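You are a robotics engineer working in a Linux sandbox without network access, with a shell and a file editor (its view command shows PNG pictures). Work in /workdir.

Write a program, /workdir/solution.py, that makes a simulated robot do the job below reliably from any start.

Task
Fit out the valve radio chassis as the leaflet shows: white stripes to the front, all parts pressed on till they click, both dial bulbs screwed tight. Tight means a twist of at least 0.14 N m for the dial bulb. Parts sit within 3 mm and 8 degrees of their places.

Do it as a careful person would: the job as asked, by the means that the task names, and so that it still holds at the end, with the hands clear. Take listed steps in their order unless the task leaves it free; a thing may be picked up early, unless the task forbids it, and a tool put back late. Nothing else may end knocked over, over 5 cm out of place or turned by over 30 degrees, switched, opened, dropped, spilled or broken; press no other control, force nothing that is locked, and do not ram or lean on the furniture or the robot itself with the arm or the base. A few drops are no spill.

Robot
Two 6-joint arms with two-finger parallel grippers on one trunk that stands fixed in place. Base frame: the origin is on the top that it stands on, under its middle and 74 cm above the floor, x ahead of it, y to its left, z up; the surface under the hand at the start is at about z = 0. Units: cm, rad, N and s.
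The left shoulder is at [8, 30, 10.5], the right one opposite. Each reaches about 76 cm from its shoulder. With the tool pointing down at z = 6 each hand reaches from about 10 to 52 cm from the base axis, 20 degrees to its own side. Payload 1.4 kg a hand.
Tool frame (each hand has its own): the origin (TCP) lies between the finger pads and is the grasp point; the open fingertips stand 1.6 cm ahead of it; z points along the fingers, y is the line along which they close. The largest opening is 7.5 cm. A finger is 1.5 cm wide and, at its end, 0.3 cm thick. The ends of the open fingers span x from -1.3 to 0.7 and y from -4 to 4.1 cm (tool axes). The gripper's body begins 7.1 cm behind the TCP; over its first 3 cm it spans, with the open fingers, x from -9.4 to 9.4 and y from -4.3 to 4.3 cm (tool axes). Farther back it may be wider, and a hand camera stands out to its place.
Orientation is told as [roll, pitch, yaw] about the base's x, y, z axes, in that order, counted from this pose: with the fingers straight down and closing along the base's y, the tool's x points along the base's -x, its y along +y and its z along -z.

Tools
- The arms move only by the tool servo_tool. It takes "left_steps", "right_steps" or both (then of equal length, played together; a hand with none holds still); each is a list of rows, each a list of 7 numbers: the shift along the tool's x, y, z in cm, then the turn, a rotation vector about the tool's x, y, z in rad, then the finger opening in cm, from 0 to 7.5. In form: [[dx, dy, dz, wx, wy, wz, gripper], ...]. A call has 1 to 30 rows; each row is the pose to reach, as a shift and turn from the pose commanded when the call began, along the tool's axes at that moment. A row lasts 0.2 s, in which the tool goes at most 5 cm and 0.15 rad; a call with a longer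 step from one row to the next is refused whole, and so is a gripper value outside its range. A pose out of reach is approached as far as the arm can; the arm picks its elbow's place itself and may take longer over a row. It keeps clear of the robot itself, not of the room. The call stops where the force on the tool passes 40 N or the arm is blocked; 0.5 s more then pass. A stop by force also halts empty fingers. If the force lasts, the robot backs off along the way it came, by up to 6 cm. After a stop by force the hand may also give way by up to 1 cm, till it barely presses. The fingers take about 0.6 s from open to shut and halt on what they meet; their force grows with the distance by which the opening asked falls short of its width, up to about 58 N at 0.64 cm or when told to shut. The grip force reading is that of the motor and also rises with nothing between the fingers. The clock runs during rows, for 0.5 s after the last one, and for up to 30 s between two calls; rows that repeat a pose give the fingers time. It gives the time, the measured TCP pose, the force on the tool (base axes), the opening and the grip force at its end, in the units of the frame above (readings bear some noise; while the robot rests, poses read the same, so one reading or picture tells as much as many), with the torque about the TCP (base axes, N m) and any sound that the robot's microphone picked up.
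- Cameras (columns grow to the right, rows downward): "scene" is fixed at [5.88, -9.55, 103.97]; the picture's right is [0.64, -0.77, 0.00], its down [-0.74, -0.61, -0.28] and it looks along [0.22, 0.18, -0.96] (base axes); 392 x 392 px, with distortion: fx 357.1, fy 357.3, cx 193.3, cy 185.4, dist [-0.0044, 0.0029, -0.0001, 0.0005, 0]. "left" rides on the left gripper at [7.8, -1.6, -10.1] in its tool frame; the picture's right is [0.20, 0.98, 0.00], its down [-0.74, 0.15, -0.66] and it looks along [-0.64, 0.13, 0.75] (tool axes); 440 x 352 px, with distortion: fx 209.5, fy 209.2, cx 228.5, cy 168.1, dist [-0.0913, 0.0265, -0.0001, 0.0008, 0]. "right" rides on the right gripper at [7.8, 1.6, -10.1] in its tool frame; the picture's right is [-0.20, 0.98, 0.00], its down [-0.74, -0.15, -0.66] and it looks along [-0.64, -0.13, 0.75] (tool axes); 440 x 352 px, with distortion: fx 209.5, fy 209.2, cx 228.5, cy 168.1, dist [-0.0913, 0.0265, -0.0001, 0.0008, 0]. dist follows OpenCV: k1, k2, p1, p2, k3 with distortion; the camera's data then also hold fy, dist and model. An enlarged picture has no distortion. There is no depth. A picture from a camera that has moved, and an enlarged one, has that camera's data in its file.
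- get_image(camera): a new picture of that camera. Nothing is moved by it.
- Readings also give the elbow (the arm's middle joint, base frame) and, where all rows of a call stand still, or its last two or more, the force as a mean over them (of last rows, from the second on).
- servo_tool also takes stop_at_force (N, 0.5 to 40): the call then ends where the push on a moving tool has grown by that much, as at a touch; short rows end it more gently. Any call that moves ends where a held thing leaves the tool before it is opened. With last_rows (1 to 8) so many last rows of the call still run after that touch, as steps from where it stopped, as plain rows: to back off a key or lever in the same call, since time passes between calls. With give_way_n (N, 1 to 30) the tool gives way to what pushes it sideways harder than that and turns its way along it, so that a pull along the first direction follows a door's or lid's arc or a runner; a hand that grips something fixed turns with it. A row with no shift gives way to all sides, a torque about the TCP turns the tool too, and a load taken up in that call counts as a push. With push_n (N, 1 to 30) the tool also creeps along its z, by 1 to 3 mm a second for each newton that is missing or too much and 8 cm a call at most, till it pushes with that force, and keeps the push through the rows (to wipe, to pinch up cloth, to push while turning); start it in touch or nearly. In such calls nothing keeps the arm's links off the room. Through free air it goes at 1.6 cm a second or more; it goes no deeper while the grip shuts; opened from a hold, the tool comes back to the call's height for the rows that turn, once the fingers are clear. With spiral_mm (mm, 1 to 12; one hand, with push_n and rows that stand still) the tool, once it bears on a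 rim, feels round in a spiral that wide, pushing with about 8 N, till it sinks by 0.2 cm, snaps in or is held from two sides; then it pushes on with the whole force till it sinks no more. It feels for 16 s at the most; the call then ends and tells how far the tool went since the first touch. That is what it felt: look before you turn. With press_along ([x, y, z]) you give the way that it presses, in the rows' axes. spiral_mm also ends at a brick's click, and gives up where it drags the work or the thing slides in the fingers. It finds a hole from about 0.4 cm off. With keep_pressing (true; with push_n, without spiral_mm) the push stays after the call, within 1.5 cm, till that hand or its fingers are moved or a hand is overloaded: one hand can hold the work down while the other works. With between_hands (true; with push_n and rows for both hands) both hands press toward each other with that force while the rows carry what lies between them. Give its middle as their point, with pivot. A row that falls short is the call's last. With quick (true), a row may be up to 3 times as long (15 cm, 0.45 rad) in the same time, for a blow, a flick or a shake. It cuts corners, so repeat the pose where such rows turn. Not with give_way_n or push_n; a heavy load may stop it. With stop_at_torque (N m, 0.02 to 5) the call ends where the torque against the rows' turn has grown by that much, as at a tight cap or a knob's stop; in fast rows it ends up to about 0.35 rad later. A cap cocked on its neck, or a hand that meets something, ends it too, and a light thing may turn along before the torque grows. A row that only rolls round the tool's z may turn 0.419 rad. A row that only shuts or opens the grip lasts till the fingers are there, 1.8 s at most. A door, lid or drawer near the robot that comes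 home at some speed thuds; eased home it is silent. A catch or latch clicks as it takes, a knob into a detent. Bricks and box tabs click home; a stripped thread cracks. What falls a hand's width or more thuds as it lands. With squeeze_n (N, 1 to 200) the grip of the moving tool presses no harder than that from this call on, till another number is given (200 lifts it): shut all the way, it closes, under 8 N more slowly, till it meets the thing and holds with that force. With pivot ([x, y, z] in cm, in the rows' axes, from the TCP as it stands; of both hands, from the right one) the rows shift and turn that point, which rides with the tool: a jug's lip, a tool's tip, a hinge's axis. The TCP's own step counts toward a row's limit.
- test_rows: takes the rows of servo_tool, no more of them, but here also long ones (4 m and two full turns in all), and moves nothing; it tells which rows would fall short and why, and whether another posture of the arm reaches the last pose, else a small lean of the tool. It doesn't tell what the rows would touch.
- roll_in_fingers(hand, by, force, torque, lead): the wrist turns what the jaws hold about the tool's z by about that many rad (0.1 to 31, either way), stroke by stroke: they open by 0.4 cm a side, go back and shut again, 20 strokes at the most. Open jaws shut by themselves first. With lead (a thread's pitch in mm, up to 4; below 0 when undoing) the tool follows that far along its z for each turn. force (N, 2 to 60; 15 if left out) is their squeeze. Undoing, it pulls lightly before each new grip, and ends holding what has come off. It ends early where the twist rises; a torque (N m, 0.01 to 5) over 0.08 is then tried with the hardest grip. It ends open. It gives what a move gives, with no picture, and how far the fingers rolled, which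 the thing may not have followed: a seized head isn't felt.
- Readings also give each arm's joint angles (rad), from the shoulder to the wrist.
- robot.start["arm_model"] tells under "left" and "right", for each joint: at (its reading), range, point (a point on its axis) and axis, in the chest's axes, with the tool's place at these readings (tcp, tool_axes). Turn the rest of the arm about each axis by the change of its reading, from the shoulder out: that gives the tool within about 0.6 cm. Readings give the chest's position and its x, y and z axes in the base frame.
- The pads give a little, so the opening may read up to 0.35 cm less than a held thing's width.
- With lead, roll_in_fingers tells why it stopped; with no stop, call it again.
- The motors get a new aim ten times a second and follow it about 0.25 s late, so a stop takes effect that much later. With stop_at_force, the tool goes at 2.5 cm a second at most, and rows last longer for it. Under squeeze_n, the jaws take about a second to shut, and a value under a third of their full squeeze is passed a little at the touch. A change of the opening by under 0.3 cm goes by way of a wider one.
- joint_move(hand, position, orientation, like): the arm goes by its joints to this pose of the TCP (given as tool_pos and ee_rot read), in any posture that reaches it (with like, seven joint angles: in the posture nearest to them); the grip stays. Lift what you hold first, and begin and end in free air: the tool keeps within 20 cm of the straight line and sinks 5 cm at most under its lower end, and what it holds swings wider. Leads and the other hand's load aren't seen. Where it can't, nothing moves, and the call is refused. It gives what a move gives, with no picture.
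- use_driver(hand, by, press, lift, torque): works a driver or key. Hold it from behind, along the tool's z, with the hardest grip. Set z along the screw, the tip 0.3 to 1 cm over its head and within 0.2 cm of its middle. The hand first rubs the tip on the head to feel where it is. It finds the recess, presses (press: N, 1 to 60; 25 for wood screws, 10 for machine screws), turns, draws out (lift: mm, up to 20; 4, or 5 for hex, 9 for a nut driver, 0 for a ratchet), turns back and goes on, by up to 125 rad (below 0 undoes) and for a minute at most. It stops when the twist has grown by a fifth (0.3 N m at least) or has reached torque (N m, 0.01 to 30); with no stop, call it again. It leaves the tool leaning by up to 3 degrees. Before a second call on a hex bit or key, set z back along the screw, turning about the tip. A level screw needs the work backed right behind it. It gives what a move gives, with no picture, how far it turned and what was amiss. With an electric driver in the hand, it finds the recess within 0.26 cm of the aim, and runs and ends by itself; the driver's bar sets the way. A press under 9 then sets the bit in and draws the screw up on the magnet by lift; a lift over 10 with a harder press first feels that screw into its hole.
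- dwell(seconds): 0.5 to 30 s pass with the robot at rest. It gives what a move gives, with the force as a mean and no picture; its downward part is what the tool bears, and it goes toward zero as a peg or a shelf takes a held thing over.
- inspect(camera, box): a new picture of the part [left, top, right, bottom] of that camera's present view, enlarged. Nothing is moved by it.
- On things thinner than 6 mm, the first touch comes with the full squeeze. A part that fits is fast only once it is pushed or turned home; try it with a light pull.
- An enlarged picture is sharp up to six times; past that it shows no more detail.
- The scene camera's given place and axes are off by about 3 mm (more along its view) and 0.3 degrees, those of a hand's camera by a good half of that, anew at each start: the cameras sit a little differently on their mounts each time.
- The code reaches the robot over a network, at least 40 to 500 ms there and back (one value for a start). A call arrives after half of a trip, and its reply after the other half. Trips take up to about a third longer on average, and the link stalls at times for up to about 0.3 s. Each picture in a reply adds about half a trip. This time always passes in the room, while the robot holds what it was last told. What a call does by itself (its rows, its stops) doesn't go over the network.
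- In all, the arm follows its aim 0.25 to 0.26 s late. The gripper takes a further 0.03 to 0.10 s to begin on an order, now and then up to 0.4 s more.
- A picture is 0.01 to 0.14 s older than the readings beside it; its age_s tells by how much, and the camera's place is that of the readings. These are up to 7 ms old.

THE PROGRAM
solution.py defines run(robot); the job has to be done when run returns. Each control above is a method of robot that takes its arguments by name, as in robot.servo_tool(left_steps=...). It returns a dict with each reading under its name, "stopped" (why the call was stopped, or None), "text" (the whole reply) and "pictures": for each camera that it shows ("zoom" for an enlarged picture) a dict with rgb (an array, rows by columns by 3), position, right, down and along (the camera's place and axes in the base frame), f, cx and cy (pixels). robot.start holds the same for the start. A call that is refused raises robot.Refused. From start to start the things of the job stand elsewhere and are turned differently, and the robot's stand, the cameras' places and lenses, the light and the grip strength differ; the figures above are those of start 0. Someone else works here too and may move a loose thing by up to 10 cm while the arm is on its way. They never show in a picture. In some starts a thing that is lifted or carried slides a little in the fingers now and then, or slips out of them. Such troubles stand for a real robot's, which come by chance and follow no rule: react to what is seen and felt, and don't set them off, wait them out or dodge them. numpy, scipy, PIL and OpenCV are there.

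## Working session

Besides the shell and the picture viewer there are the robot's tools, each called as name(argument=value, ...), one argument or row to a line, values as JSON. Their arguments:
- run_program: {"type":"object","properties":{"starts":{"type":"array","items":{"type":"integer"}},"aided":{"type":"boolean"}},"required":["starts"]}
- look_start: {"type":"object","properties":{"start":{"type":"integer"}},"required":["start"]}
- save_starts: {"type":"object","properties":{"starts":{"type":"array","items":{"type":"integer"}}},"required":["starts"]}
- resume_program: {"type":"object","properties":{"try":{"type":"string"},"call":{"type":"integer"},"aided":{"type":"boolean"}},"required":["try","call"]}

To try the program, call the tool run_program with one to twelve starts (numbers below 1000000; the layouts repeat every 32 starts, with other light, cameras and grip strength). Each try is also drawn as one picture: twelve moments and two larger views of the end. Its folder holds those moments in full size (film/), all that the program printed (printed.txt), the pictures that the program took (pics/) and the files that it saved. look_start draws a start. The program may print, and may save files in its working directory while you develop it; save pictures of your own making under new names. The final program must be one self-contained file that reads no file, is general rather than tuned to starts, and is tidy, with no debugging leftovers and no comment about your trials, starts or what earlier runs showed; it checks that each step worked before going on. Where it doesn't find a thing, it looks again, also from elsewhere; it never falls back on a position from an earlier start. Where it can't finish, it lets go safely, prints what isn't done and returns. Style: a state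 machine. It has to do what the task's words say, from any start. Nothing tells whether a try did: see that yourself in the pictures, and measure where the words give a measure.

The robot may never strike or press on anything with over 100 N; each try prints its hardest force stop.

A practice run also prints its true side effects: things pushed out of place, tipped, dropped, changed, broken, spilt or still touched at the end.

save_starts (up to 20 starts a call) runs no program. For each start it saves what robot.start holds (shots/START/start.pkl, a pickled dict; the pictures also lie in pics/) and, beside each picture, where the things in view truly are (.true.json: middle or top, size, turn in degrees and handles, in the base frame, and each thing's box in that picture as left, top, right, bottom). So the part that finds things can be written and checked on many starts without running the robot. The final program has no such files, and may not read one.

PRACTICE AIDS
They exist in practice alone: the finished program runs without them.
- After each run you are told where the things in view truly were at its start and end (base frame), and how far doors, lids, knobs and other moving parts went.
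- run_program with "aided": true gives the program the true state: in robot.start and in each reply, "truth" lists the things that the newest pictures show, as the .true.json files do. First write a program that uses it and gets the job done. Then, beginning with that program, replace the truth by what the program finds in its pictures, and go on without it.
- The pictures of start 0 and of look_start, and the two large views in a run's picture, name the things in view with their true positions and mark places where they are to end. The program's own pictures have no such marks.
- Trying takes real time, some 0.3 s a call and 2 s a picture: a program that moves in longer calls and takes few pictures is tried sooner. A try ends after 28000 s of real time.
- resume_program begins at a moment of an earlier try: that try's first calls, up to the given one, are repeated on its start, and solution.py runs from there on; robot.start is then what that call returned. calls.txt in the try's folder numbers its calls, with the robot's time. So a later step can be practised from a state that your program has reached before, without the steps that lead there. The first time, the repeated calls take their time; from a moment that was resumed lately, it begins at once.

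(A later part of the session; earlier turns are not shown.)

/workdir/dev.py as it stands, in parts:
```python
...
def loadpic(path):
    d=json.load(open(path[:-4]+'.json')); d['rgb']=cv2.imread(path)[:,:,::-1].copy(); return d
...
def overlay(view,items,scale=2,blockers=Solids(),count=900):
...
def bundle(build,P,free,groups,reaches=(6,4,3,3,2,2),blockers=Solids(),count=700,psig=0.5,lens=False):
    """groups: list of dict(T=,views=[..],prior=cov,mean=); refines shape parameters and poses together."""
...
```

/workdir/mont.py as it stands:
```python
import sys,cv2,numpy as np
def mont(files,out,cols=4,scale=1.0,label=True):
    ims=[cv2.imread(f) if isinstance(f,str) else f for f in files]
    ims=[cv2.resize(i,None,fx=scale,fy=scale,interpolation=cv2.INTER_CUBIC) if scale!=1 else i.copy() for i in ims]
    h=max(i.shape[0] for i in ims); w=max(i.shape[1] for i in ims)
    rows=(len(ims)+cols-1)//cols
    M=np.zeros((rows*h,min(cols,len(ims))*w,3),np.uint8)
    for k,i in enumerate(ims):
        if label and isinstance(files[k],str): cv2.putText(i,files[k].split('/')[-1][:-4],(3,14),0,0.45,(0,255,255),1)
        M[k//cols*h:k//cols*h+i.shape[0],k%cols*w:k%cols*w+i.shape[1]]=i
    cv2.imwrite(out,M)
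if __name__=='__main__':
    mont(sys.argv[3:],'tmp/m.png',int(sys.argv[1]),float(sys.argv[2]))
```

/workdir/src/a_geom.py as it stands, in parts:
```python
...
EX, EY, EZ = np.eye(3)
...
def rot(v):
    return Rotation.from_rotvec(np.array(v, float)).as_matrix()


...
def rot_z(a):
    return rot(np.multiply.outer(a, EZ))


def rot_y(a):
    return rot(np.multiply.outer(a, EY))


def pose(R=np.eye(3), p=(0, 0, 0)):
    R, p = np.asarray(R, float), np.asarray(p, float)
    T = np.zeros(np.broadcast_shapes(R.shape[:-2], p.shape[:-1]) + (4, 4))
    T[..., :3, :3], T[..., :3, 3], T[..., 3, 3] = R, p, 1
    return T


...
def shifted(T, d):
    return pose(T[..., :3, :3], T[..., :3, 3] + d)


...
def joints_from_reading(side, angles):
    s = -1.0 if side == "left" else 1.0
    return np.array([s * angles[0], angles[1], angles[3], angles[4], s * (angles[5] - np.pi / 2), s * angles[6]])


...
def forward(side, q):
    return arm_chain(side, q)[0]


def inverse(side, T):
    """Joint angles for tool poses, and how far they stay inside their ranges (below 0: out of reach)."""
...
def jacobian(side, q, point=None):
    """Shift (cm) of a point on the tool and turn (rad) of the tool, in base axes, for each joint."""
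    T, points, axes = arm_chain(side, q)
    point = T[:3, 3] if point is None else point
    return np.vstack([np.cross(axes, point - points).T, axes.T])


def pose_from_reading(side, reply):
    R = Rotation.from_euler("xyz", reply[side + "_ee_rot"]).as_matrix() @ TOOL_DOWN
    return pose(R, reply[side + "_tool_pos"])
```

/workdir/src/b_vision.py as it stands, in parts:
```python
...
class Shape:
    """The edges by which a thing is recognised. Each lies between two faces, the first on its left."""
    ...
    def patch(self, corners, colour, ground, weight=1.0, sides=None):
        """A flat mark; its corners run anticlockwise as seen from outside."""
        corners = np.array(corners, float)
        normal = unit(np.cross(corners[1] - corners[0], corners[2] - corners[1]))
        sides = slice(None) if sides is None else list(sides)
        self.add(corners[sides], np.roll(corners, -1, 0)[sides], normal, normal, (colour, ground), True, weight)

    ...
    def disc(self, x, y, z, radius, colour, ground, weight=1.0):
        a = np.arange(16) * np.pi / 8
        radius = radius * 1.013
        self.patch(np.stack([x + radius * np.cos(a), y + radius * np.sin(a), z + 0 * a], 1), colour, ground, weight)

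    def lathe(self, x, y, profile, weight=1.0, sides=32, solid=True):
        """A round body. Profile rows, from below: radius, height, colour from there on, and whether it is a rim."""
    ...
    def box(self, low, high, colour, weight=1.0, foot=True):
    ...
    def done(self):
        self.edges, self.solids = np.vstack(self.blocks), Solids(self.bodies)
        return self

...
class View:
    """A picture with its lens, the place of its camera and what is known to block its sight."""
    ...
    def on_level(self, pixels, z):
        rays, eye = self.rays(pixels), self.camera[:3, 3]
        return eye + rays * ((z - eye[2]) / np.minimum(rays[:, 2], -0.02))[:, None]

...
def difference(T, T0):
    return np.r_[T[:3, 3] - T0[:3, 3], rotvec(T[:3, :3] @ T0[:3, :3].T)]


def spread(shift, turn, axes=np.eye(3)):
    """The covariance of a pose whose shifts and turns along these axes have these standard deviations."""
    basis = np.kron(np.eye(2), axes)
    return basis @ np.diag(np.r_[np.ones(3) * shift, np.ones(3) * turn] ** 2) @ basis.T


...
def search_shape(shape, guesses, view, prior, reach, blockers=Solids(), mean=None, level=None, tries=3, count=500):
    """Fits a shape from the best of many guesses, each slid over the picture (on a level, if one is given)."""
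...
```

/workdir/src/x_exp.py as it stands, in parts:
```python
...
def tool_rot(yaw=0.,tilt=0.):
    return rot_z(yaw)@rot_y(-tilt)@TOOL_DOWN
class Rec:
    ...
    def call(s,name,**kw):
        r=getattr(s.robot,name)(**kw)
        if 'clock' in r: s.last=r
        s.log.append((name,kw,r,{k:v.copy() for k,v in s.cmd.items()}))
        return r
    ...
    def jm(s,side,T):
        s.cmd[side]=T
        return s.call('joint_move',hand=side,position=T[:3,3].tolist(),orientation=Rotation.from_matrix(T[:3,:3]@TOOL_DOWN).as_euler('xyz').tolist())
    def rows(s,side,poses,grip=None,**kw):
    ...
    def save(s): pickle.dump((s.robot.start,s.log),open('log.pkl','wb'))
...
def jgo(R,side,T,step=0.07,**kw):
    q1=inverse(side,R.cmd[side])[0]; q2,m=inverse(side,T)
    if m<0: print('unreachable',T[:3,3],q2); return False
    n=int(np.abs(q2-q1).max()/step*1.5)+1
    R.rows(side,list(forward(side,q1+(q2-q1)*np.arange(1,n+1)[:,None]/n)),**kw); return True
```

View /workdir/tmp/m.png

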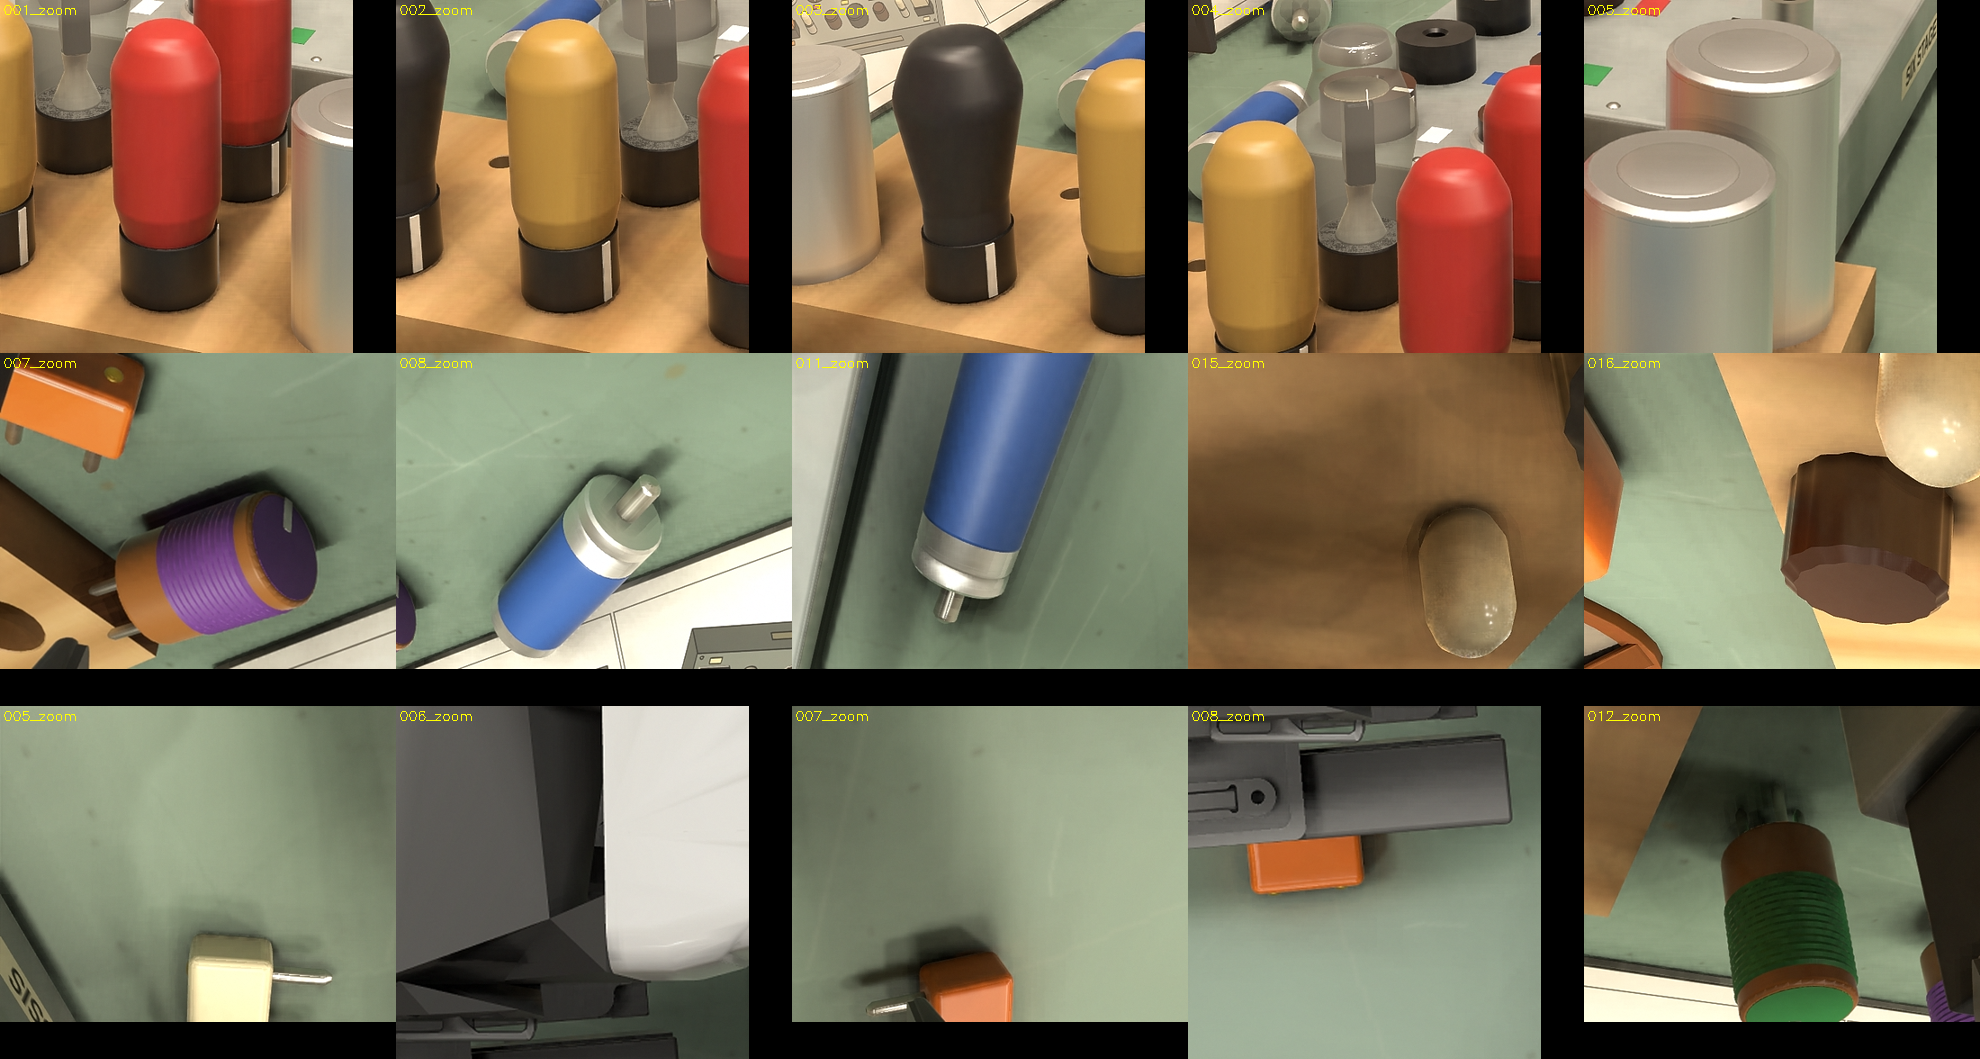

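```bash
cd /workdir; cat > exp/part_models.py <<'EOF'
BASE,WHITE,FORMER=(28,26,26),(215,208,198),(135,85,45)
PINS=((0.98,0),(0,0.8),(0,-0.8),(-0.65,0))
def valve(P,colour,glass):
    s=Shape(); br,bh=P['br'],P['bh']
    s.lathe(0,0,[(br,0,BASE,False),(br,bh,BASE,True)])
    s.lathe(0,0,[(r,z,colour,None if k==0 else False) for k,(r,z) in enumerate(glass)])
    w=P['sw']/2; x=-br-P['so']
    s.patch([(x,w,P['s0']),(x,-w,P['s0']),(x,-w,P['s1']),(x,w,P['s1'])],WHITE,BASE,2.0)
    for x,y in PINS: s.lathe(x,y,[(P['pr'],-P['pl'],None,False),(P['pr'],0,None,None)],sides=16)
    return s.done()
VP=dict(br=1.5,bh=2.1,sw=0.35,so=0.02,s0=0.15,s1=2.0,pr=0.17,pl=1.5)
def glass(P,n): return [(P[f'r{k}'],P[f'z{k}']) for k in range(n)]
def G(*rz): return {f'{c}{k}':v for k,p in enumerate(rz) for c,v in zip('rz',p)}
RED={**VP,**G((1.45,2.1),(1.7,3.0),(1.7,7.3),(1.2,8.6),(0.5,9.0))}
BLK={**VP,**G((1.4,2.1),(1.45,3.2),(2.1,6.6),(2.0,7.8),(1.4,9.0),(0.5,9.4))}
CLR={**VP,**G((1.4,2.1),(1.5,3.2),(2.05,6.0),(2.0,7.0),(1.3,8.2),(1.25,9.3),(0.5,9.9))}
red=lambda P,c=(170,42,35): valve(P,c,glass(P,5))
blk=lambda P: valve(P,(50,46,46),glass(P,6))
clr=lambda P: valve(P,None,glass(P,7))
CAN=dict(r=2.2,h=7.2,c=0.25,cz=0.25,ri=1.5)
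def can(P):
    s=Shape(); s.lathe(0,0,[(P['r'],0,None,False),(P['r'],P['h']-P['cz'],None,True),(P['r']-P['c'],P['h'],None,True)]); return s.done()
COIL=dict(r=1.45,rw=1.55,w0=1.15,w1=3.85,h=4.6,rt=1.3,c=0.1,sw=0.35,s0=0.5,s1=1.42,pr=0.17,pl=1.5)
def coil(P,colour):
    s=Shape(); h=P['h']
    s.lathe(0,0,[(P['r'],0,FORMER,True),(P['r'],P['w0'],colour,None),(P['rw'],P['w0']+.05,colour,True),(P['rw'],P['w1']-.05,colour,True),(P['r'],P['w1'],FORMER,None),(P['r'],h-P['c'],FORMER,False),(P['r']-P['c'],h-.02,FORMER,False)])
    s.disc(0,0,h,P['rt'],colour,FORMER)
    w=P['sw']/2; s.patch([(-P['s1'],-w,h+.02),(-P['s0'],-w,h+.02),(-P['s0'],w,h+.02),(-P['s1'],w,h+.02)],WHITE,colour,2.0,sides=(0,1,2))
    for x,y in PINS: s.lathe(x,y,[(P['pr'],-P['pl'],None,False),(P['pr'],0,None,None)],sides=16)
    return s.done()
CAP=dict(r=1.5,rn=1.3,n=0.5,b0=1.4,b1=5.9,h=6.8,c=0.15,pr=0.35,pl=1.5)
def cap(P):
    s=Shape(); B=(55,90,160); M=(170,170,165)
    s.lathe(0,0,[(P['rn'],0,None,True),(P['rn'],P['n']-.05,None,None),(P['r'],P['n'],M,True),(P['r'],P['b0'],B,True),(P['r'],P['b1'],M,True),(P['r'],P['h']-P['c'],None,False),(P['r']-P['c'],P['h'],None,True)])
    s.lathe(0,0,[(P['pr']-.1,-P['pl'],None,False),(P['pr'],-P['pl']+.15,None,False),(P['pr'],0,None,None)],sides=16)
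    return s.done()
KNOB=dict(r=1.27,h=1.9,c=0.08)
def knob(P,colour=(60,35,25)):
    s=Shape(); s.lathe(0,0,[(P['r'],0,colour,False),(P['r'],P['h']-P['c'],colour,False),(P['r']-P['c'],P['h'],colour,False)]); return s.done()
BLOCK=dict(a=0.8,b=1.6,h=1.9,p=0.95,pr=0.2,pl=1.4)
def block(P,colour):
    s=Shape(); s.box((-P['a'],-P['b'],0),(P['a'],P['b'],P['h']),colour)
    for y in (-P['p'],P['p']): s.lathe(0,y,[(P['pr'],-P['pl'],None,False),(P['pr'],0,None,None)],sides=16)
    return s.done()
def lying(x,y,z,heading,roll=0.):
    "part z axis horizontal along heading"
    return pose(rot_z(heading)@rot_y(np.pi/2)@rot_z(roll),(x,y,z))
EOF
cat > exp/t4.py <<'EOF'
exec(open('/workdir/dev.py').read()); exec(open('/workdir/exp/part_models.py').read())
L=lambda n,r='007_start30': View(loadpic(f'runs/{r}/pics/{n:03d}_zoom.png'))
ims=[]
def go(build,P,free,items,reach=40,prior=spread([1,1,.5],[.01,.01,.2]),**kw):
    G=[]; S=build(P)
    for v,Ts in items:
        f=search_shape(S,Ts,v,prior,reach); G.append(dict(T=f.T,mean=f.T,views=[v],prior=prior))
    P=bundle(build,P,free,G,reaches=(10,8,6,4,4,3,3,2,2),psig=0.3); S=build(P)
    ims.append(overlay(G[0]['views'][0],[(S,G[0]['T'])],1.2,count=400)); return P
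up=lambda x,y,yaw,z=2: [pose(rot_z(np.radians(yaw+90)),(x,y,z))]
go(red,RED,['br','bh','sw','s0','s1','r0','r1','z1','z2','r3','z3','r4'],[(L(1),up(26.5,40.8,-68)),(L(2),up(32.9,41.1,-103))],prior=spread([1,1,.2],[.005,.005,.2]))
go(blk,BLK,['br','bh','sw','s0','s1','r0','r1','z1','z2','r3','z3','r4','z4','r5'],[(L(3),up(39.3,41.3,-118))],prior=spread([1,1,.2],[.005,.005,.2]))
go(clr,CLR,['r1','z1','z2','r3','z3','r4','z4','r5','z5','r6'],[(L(4),up(33.2,34.1,-58))],prior=spread([1,1,.2],[.005,.005,.2]))
go(can,CAN,['c','cz'],[(L(5),up(20.4,33.6,-88))],prior=spread([1,1,.2],[.005,.005,.2]))
pr=spread(1.,.1)
def ly(x,y,z,off,rolls=(0,)): return [lying(x-off*np.cos(h),y-off*np.sin(h),z+dz,h,r) for h in np.arange(0,6.28,.1) for r in rolls for dz in (-.5,0,.5)]
go(lambda P:coil(P,(110,60,140)),COIL,['r','w0','w1','rt','c','sw','s0','pr','pl'],[(L(7),ly(49.3,-4.6,1.5,1.55,np.arange(0,6.28,.8)))],reach=90,prior=spread(1.,.2))
go(cap,CAP,['rn','n','b0','b1','h','c','pr','pl'],[(L(8),ly(50.9,5.9,1.5,2.65)),(L(11),ly(44.1,22.3,1.5,2.65))],reach=90,prior=pr)
go(knob,KNOB,['c','h'],[(L(16),up(32.9,-19.3,0))],reach=120,prior=pr)
v=L(7); c=v.on_level([(80,45)],1)[0]
go(lambda P:block(P,(215,100,35)),BLOCK,['a','b','h','p','pr','pl'],[(v,ly(c[0],c[1],.8,.9))],reach=30,prior=spread(.5,.05))
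mont(ims,'tmp/m.png',4)
EOF
time python3 exp/t4.py
```

```text
score 0.558 br=1.525(0.8) bh=2.200(1.4) sw=0.381(2.3) s0=0.065(4.5) s1=2.054(3.7) r0=1.441(2.0) r1=1.706(1.2) z1=3.198(8.6) z2=7.545(5.5) r3=1.143(2.9) z3=8.624(3.9) r4=0.367(8.0) []
score 0.592 br=1.525(1.2) bh=2.083(2.4) sw=0.345(1.9) s0=0.085(3.7) s1=2.059(3.6) r0=1.409(4.4) r1=1.453(3.1) z1=3.229(17.2) z2=6.653(7.2) r3=2.057(3.7) z3=7.678(10.3) r4=1.434(4.3) z4=8.971(5.4) r5=0.433(12.8) []
score 0.295 r1=1.500(4.8) z1=3.259(25.5) z2=6.043(11.0) r3=1.952(5.1) z3=6.793(15.6) r4=1.362(5.0) z4=8.258(14.1) r5=1.341(4.5) z5=9.145(7.6) r6=0.382(15.9) []
score 0.552 c=0.156(1.3) cz=0.166(1.0) []
score 0.395 r=1.482(1.4) w0=1.153(29.9) w1=3.785(2.6) rt=1.333(2.1) c=0.140(3.1) sw=0.327(3.4) s0=0.466(3.8) pr=0.158(1.0) pl=1.495(5.7) []
score 0.591 rn=1.393(1.0) n=0.521(1.7) b0=1.397(1.2) b1=5.993(5.6) h=6.784(21.5) c=0.166(21.5) pr=0.400(0.8) pl=1.427(2.6) []
score 0.556 c=0.122(4.6) h=1.960(5.9) []
score 0.372 a=0.810(4.7) b=1.602(10.0) h=1.931(21.6) p=0.981(1.5) pr=0.201(0.8) pl=1.431(22.6) []
real	0m42.537s
user	0m42.405s
sys	0m0.240s
```

View /workdir/tmp/m.png

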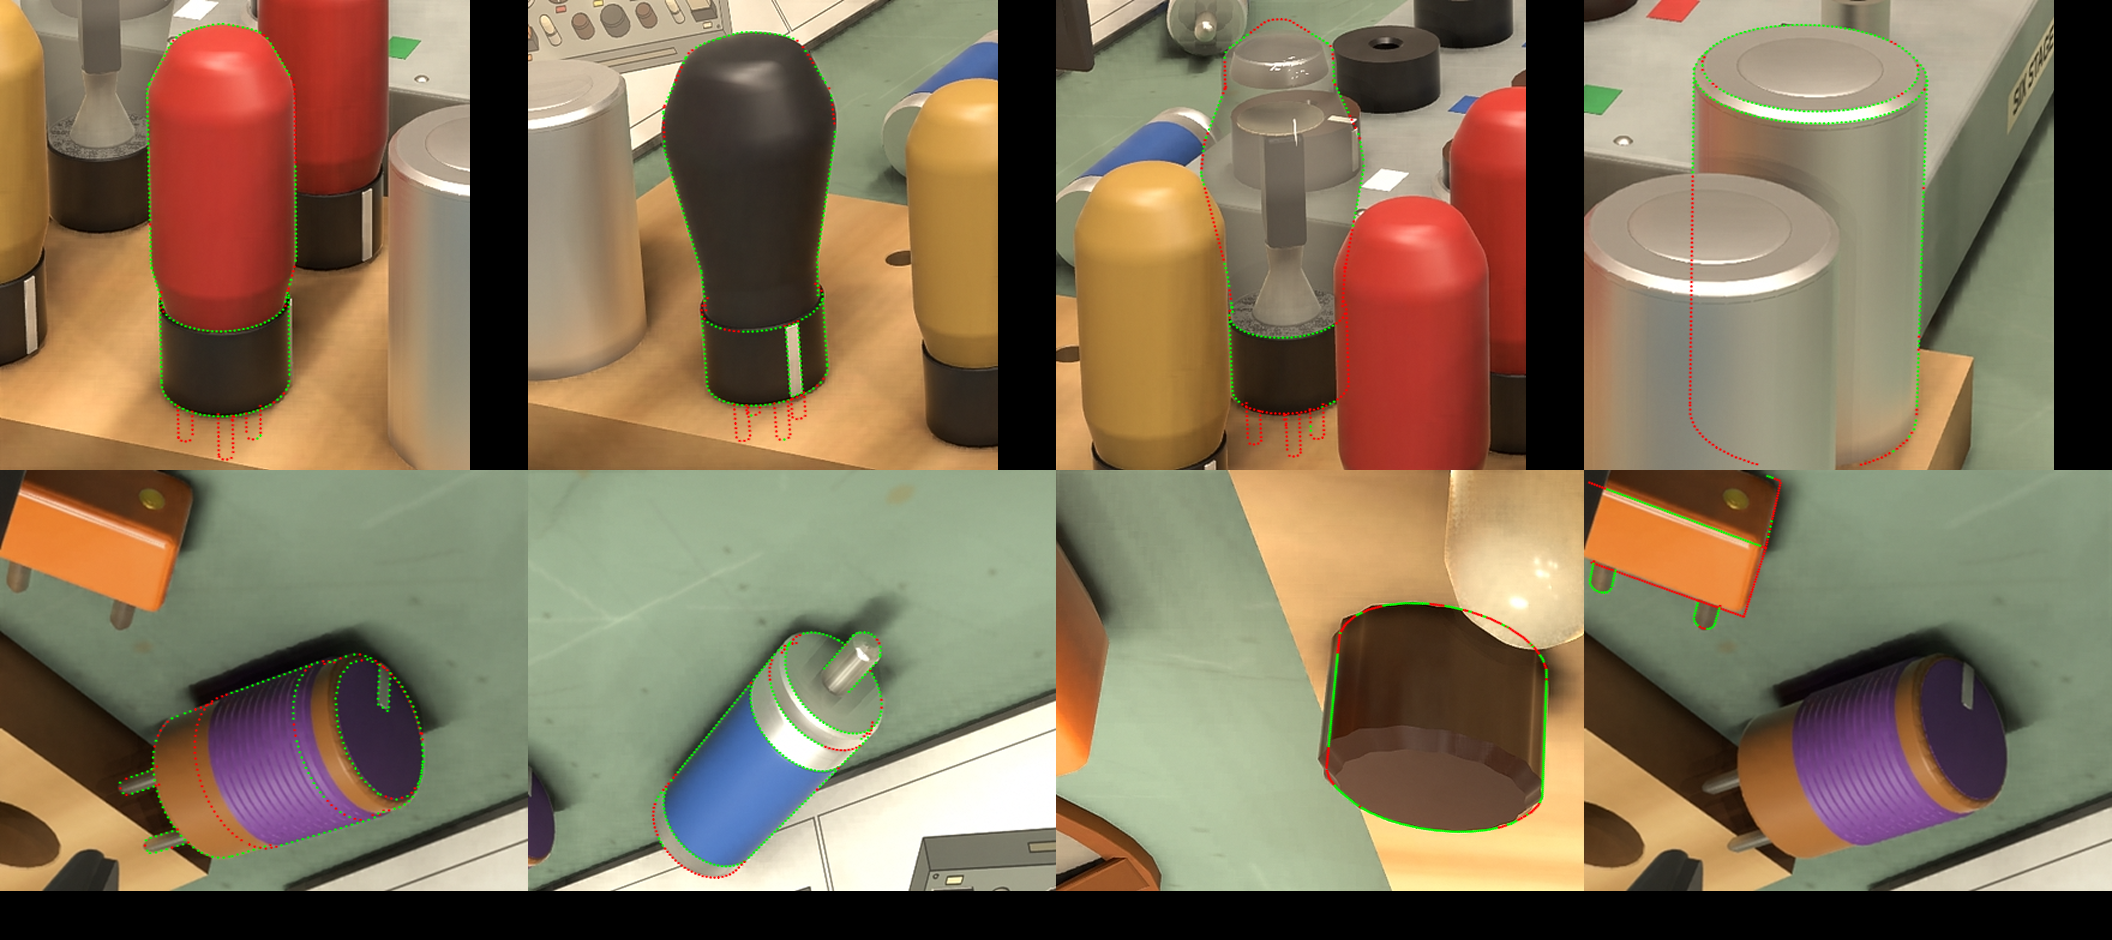

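```bash
cd /workdir; cat >> src/x_exp.py <<'EOF'
def read_joints(side,reply):
    q=joints_from_reading(side,reply[side+'_joint angles'])
    J=np.vstack([jacobian(side,q)*np.array([100]*3+[1500]*3)[:,None],np.eye(6)*2000])
    gap=difference(pose_from_reading(side,reply),forward(side,q))*np.array([100]*3+[1500]*3)
    return q+np.linalg.lstsq(J,np.r_[gap,np.zeros(6)],rcond=None)[0]
EOF
cat > exp/e3.py <<'EOF'
def run(robot):
    R=Rec(robot); side='left'; out=open('out.txt','w'); rng=np.random.default_rng(1)
    def show(tag,qt):
        qc=inverse(side,R.cmd[side])[0]; qm=read_joints(side,R.last)
        print(tag,R.last['clock'],'err',((qm-qt)*1000).round(0),'c',((qc-qt)*1000).round(0),'dp',(forward(side,qm)-forward(side,qt))[:3,3].round(2),'F',R.last.get(side+'_mean force',R.last[side+'_force']),R.last['stopped'] or '',file=out)
    def qrows(qs,**kw): return R.rows(side,list(forward(side,np.array(qs))),**kw)
    try:
        T=R.cmd[side]; a=np.arctan2(T[1,3]-30,T[0,3]-6)
        R.go(side,pose(rot(np.cross(-EZ,[np.cos(a),np.sin(a),0])*0.6)@T[:3,:3],T[:3,3]+[3,0,10]),grip=0.0)
        R.jm(side,pose(tool_rot(-0.5,0.5),[35,15,20]))
        q0=inverse(side,pose(tool_rot(-0.3,0.3),[32,14,13]))[0]
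        DB=np.array([6,11,11,9,7,9])*1e-3
        for mode in ('plain','hold','dither','dither2','iter'):
            for k in range(4):
                qt=q0+rng.uniform(-.05,.05,6); R.go(side,forward(side,qt))
                if mode=='plain':
                    show(mode+'0',qt); c=qt.copy()
                    for i in range(5):
                        c=c+0.7*(qt-read_joints(side,R.last)); qrows([c])
                        if i in(1,4): show(mode+str(i+1),qt)
                elif mode=='hold':
                    qrows([qt]*15); show(mode,qt)
                elif mode=='dither':
                    qrows([qt+DB*a*s for a,s in zip(np.repeat(np.linspace(2,0.5,6),2),np.tile([1,1,-1,-1],3))]+[qt]); show(mode,qt)
                elif mode=='dither2':
                    qrows([qt+DB*np.array([1,1,-1,1,1,1])*a*s for a,s in zip(np.linspace(2.5,0.5,12),np.tile([1,-1],6))]+[qt]); show(mode,qt)
                else:
                    for i in range(4):
                        qm=read_joints(side,R.last); e=qt-qm
                        c=qt+np.where(abs(e)>1e-3,np.sign(e)*DB*0.7,0); qrows([c,c,qt])
                        if i in (0,1,3): show(mode+str(i+1),qt)
        for tilt,p in ((0.,[26.2,12,7]),(0.6,[33.9,12,7])):
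            T=pose(tool_rot(-0.3,tilt),p); jgo(R,side,shifted(T,[0,0,5])); R.go(side,T); qt=inverse(side,T)[0]
            for dz in (0,1,2,3,4,5,6,4,2,0):
                R.go(side,shifted(T,[0,0,-dz]),step=.3,hold=3); show(f'press {tilt} {dz}',qt)
                R.call('get_image',camera=side)
                if R.last['stopped']: break
            R.go(side,shifted(T,[0,0,5]))
    finally:
        R.save()
EOF
cat src/a_geom.py src/b_vision.py src/x_exp.py exp/e3.py > solution.py
```

```text
(no output)
```

run_program(
  starts=[5],
)

```text
start 5: the program ran to its end; ended at 163 s after 116 calls; force stops 0; side effects: none; picture: runs/008_start5/film.png
truly, at the start (base frame, cm): valve radio chassis middle [30.0, 12.0, 4.4], turned -90.0 degrees; red valve middle [27.0, 40.7, 5.8], turned -71.0 degrees; red valve middle [26.9, 33.7, 5.8], turned -116.0 degrees; gold valve middle [33.4, 40.7, 5.8], turned -106.0 degrees; clear glass valve middle [33.3, 33.7, 6.2], turned -61.0 degrees; black valve middle [39.8, 40.6, 6.0], turned -121.0 degrees; green coil middle [45.1, -3.3, 3.1], turned 108.0 degrees; yellow coil middle [61.1, -17.1, 3.1], turned 55.0 degrees; purple coil middle [47.4, 5.5, 3.1], turned 80.0 degrees; screening can middle [46.2, 40.5, 5.6], turned -91.0 degrees; screening can middle [20.6, 40.8, 5.6], turned -91.0 degrees; screening can middle [20.5, 33.8, 5.6], turned -91.0 degrees; blue capacitor middle [55.0, 37.6, 1.5], turned -141.0 degrees; blue capacitor middle [46.8, 13.8, 1.5], turned -123.0 degrees; dial bulb middle [26.4, -11.6, 2.7], turned -85.0 degrees; dial bulb middle [27.0, -18.6, 2.7], turned -85.0 degrees
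truly, at the end (base frame, cm): valve radio chassis middle [30.0, 12.0, 4.4], turned -90.0 degrees; red valve middle [27.0, 40.7, 5.8], turned -71.0 degrees; red valve middle [26.9, 33.7, 5.8], turned -116.0 degrees; gold valve middle [33.4, 40.7, 5.8], turned -106.0 degrees; clear glass valve middle [33.3, 33.7, 6.2], turned -61.0 degrees; black valve middle [39.8, 40.6, 6.0], turned -121.0 degrees; green coil middle [45.1, -3.3, 3.1], turned 108.0 degrees; yellow coil middle [61.1, -17.1, 3.1], turned 55.0 degrees; purple coil middle [47.4, 5.5, 3.1], turned 80.0 degrees; screening can middle [46.2, 40.5, 5.6], turned -91.0 degrees; screening can middle [20.6, 40.8, 5.6], turned -91.0 degrees; screening can middle [20.5, 33.8, 5.6], turned -91.0 degrees; blue capacitor middle [55.0, 37.6, 1.5], turned -141.0 degrees; blue capacitor middle [46.8, 13.8, 1.5], turned -123.0 degrees; dial bulb middle [26.4, -11.6, 2.7], turned -85.0 degrees; dial bulb middle [27.0, -18.6, 2.7], turned -85.0 degrees
```

```bash
cd /workdir; sed 's/\.\]/]/g; s/\. / /g; s/  */ /g' runs/008_start5/out.txt
```

```text
plain0 5.1 err [ 2 -12 -3 -4 10 8] c [ 0 0 -0 -0 0 0] dp [ 0.08 -0.15 0.43] F [1.7, -0.9, 1.0] 
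plain2 6.8 err [ 2 -1 0 1 1 -1] c [-2 8 2 2 -8 -5] dp [-0.01 0.03 0.01] F [0.0, 0.1, 0.3] 
plain5 9.4 err [ 1 2 0 1 2 -1] c [-5 9 2 1 -9 -4] dp [-0.02 0.02 -0.08] F [-0.7, 0.5, -0.5] 
plain0 10.5 err [ -1 14 -10 9 -6 -2] c [ 0 -0 -0 -0 -0 0] dp [ 0.09 0.03 -0.15] F [-1.0, -1.0, 0.2] 
plain2 12.3 err [ 1 -1 0 1 5 -0] c [ 1 -11 8 -7 8 2] dp [-0.04 -0.02 0.01] F [1.0, -0.8, 1.8] 
plain5 14.9 err [-1 -0 1 -0 3 -1] c [ -1 -10 7 -7 -0 4] dp [-0.05 -0.06 -0.01] F [1.5, -0.4, 1.7] 
plain0 15.9 err [ 4 -7 9 -5 7 10] c [-0 -0 0 -0 -0 0] dp [-0.08 0.12 -0.04] F [1.4, -0.2, 0.4] 
plain2 17.6 err [ 1 0 -1 2 2 -0] c [ -5 7 -9 4 -8 -10] dp [-0.01 0 0.02] F [-0.8, 1.4, -1.9] 
plain5 20.3 err [ 1 0 -2 2 2 -0] c [ -6 6 -6 1 -12 -10] dp [-0.01 -0.01 0.03] F [-1.5, 0.9, -0.5] 
plain0 21.2 err [ 4 16 -12 9 -7 -4] c [ 0 0 -0 0 0 -0] dp [ 0.22 0.13 -0.12] F [2.1, -0.9, 1.7] 
plain2 23.0 err [-1 -3 3 -2 -2 -2] c [-5 -9 8 -7 6 4] dp [-0.03 0 0.01] F [1.8, -0.1, 1.4] 
plain5 25.6 err [-3 -2 3 -2 0 -1] c [-3 -3 2 -3 5 3] dp [-0.07 -0.07 -0.03] F [-0.7, 1.3, -1.6] 
hold 30.5 err [-6 -9 13 -2 8 0] c [ 0 -0 0 -0 0 0] dp [-0.39 -0.13 -0.11] F [-1.44, 0.65, -0.97] 
hold 35.2 err [ 0 10 2 -6 -13 4] c [0 0 0 0 0 0] dp [ 0.24 0.13 -0.31] F [0.49, -0.1, -0.48] 
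hold 40.0 err [ 2 -5 11 5 -6 3] c [-0 0 -0 0 -0 -0] dp [-0.23 0.36 -0.19] F [-1.41, 1.16, -0.88] 
hold 44.9 err [ -4 15 -12 -2 4 5] c [-0 0 -0 0 -0 -0] dp [ 0.22 -0.33 -0.09] F [0.45, -0.3, -0.06] 
dither 49.1 err [-0 5 -1 2 -0 -5] c [ 0 0 -0 0 0 0] dp [-0.03 -0.02 -0.12] F [0.5, 0.5, -0.1] 
dither 53.3 err [ 1 1 -10 9 1 3] c [ 0 -0 0 -0 -0 0] dp [ 0.04 -0 0.22] F [0.6, 0.0, 1.2] 
dither 57.4 err [-1 3 -4 3 -2 -3] c [ 0 -0 -0 0 0 0] dp [ 0.02 -0.04 0.02] F [0.6, 0.0, -0.2] 
dither 61.8 err [-1 -3 3 1 0 -2] c [ 0 0 0 -0 0 0] dp [-0.11 0.03 -0 ] F [-0.5, 0.7, -0.2] 
dither2 66.2 err [-1 -1 2 5 1 -1] c [0 0 0 0 0 0] dp [-0.17 0.03 -0.04] F [0.2, 0.4, -0.3] 
dither2 70.3 err [ 1 6 -4 1 -0 -2] c [ 0 -0 0 0 0 0] dp [ 0.09 -0.04 -0.05] F [0.1, 0.4, 0.7] 
dither2 74.5 err [-4 1 1 0 -1 1] c [ 0 -0 0 0 0 0] dp [-0.07 -0.07 -0.05] F [1.6, -1.1, 0.3] 
dither2 78.7 err [-4 3 2 -2 -3 -3] c [-0 -0 0 -0 -0 -0] dp [-0.03 -0.1 -0.13] F [0.1, 0.1, -0.8] 
iter1 81.0 err [ 2 0 3 -3 -3 0] c [-0 0 -0 0 -0 -0] dp [ 0.07 0.09 -0.07] F [-1.6, 2.0, -1.6] 
iter2 82.3 err [-0 -1 1 -0 -4 -1] c [-0 0 -0 0 -0 -0] dp [0.02 0.05 0.01] F [-0.1, 0.0, -0.8] 
iter4 84.9 err [ 0 1 0 0 -3 -0] c [-0 0 -0 0 -0 -0] dp [ 0.02 0.05 -0.03] F [0.3, 0.2, -1.4] 
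iter1 87.2 err [-5 0 -2 1 0 -2] c [ 0 -0 0 -0 0 0] dp [-0.06 -0.14 0.05] F [0.0, -0.9, -0.2] 
iter2 88.5 err [-4 1 -2 1 -0 -2] c [ 0 -0 0 -0 0 0] dp [-0.05 -0.11 0.02] F [0.5, -0.8, -0.1] 
iter4 91.1 err [-3 1 -1 -1 0 -1] c [ 0 -0 0 -0 0 0] dp [-0.02 -0.11 0.01] F [0.6, -0.1, -1.2] 
iter1 93.4 err [-3 5 -1 7 2 -4] c [ 0 0 -0 0 0 0] dp [-0.17 -0.09 -0.15] F [-0.9, -0.4, -0.6] 
iter2 94.7 err [-5 5 -2 3 -2 -3] c [ 0 0 -0 0 0 0] dp [-0.08 -0.12 -0.12] F [1.6, -0.3, 1.0] 
iter4 97.2 err [-2 5 -0 2 -2 -2] c [ 0 0 -0 0 0 0] dp [-0.02 -0.02 -0.15] F [-0.3, 0.2, -0.5] 
iter1 99.4 err [-2 3 -2 -1 -8 1] c [-0 -0 0 0 -0 -0] dp [ 0.09 0.02 -0.03] F [2.1, -0.4, 0.3] 
iter2 100.7 err [-2 3 -2 -1 -8 1] c [-0 -0 0 0 -0 -0] dp [ 0.1 0.04 -0.03] F [1.1, 0.2, 0.9] 
iter4 103.3 err [-1 2 -1 -0 1 3] c [-0 -0 0 0 -0 -0] dp [ 0.01 -0.06 -0.03] F [-0.4, -0.1, -0.9] 
press 0.0 0 107.7 err [ 1 -10 -9 10 -9 1] c [0 0 0 0 0 0] dp [0.17 0.11 0.48] F [0.25, -0.15, 1.15] 
press 0.0 1 110.0 err [ 1 0 21 -29 -9 1] c [ 0 9 30 -39 0 0] dp [ 0.17 0.08 -0.56] F [-0.12, 0.31, 0.78] 
press 0.0 2 112.4 err [ 1 9 36 -52 -9 1] c [ 0 19 59 -78 0 0] dp [ 0.22 0.05 -1.18] F [1.88, -0.14, 5.82] 
press 0.0 3 114.7 err [ -0 7 39 -56 -9 1] c [ 0 31 86 -117 0 0] dp [ 0.2 0.04 -1.22] F [2.41, -0.51, 14.0] 
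press 0.0 4 117.2 err [ 1 -3 52 -69 -9 1] c [ 0 45 112 -157 0 0] dp [ 0.2 0.06 -1.26] F [2.54, -0.51, 19.51] 
press 0.0 5 119.5 err [ 2 -9 64 -78 -7 1] c [ 0 59 136 -196 0 0] dp [ 0.1 0.14 -1.4 ] F [2.11, 0.16, 25.58] 
press 0.0 6 121.9 err [ 4 -7 73 -86 -4 3] c [ 0 76 159 -235 0 0] dp [ 0.03 0.21 -1.65] F [1.2, 0.68, 30.42] 
press 0.0 4 124.8 err [ 2 -16 64 -82 -3 2] c [ 0 45 112 -157 0 0] dp [ 0.17 0.04 -1.24] F [0.86, 0.62, 18.65] 
press 0.0 2 127.8 err [ 2 -5 49 -66 -4 2] c [ 0 19 59 -78 0 0] dp [ 0.19 0.02 -1.15] F [-0.79, 2.56, 3.81] 
press 0.0 0 130.7 err [ 2 -3 8 -5 -3 2] c [0 0 0 0 0 0] dp [-0.02 0.17 -0.12] F [-1.33, 1.72, -1.08] 
press 0.6 0 138.2 err [ -3 -1 -15 8 9 -5] c [0 0 0 0 0 0] dp [ 0.09 -0.39 0.47] F [0.15, -0.34, 1.06] 
press 0.6 1 140.5 err [ -3 7 17 -32 9 -3] c [ 0 13 30 -43 0 0] dp [ 0.02 -0.32 -0.51] F [-0.2, -0.3, 1.39] 
press 0.6 2 142.9 err [ -2 13 33 -65 9 -3] c [ 0 28 59 -87 0 0] dp [ 0.21 -0.45 -0.88] F [-1.14, -0.11, 4.48] 
press 0.6 3 145.2 err [ -3 11 50 -112 7 -1] c [ 0 44 86 -131 0 0] dp [ 0.63 -0.73 -0.93] F [-2.79, 0.81, 10.06] 
press 0.6 4 147.6 err [ -4 14 67 -172 3 0] c [ 0 63 113 -176 0 0] dp [ 1.25 -1.13 -0.98] F [-4.77, 2.46, 13.48] 
press 0.6 5 149.9 err [ -3 19 85 -233 0 3] c [ 0 84 138 -221 0 0] dp [ 1.89 -1.5 -1.03] F [-5.7, 2.36, 15.59] 
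press 0.6 6 152.3 err [ -3 35 102 -317 -5 4] c [ 0 106 161 -267 0 0] dp [ 2.84 -2.09 -1.1 ] F [-7.01, 3.29, 17.27] 
press 0.6 4 155.2 err [ -3 36 88 -291 -5 4] c [ 0 63 113 -176 0 0] dp [ 2.77 -2.02 -0.98] F [-0.06, -0.2, 3.73] 
press 0.6 2 158.2 err [ -3 30 47 -162 -5 4] c [ 0 28 59 -87 0 0] dp [ 1.62 -1.17 -0.88] F [1.19, -0.64, 1.29] 
press 0.6 0 161.1 err [ -1 16 10 -10 -5 4] c [0 0 0 0 0 0] dp [-0.08 0.13 -0.71] F [-0.37, -0.27, -1.83] 
```

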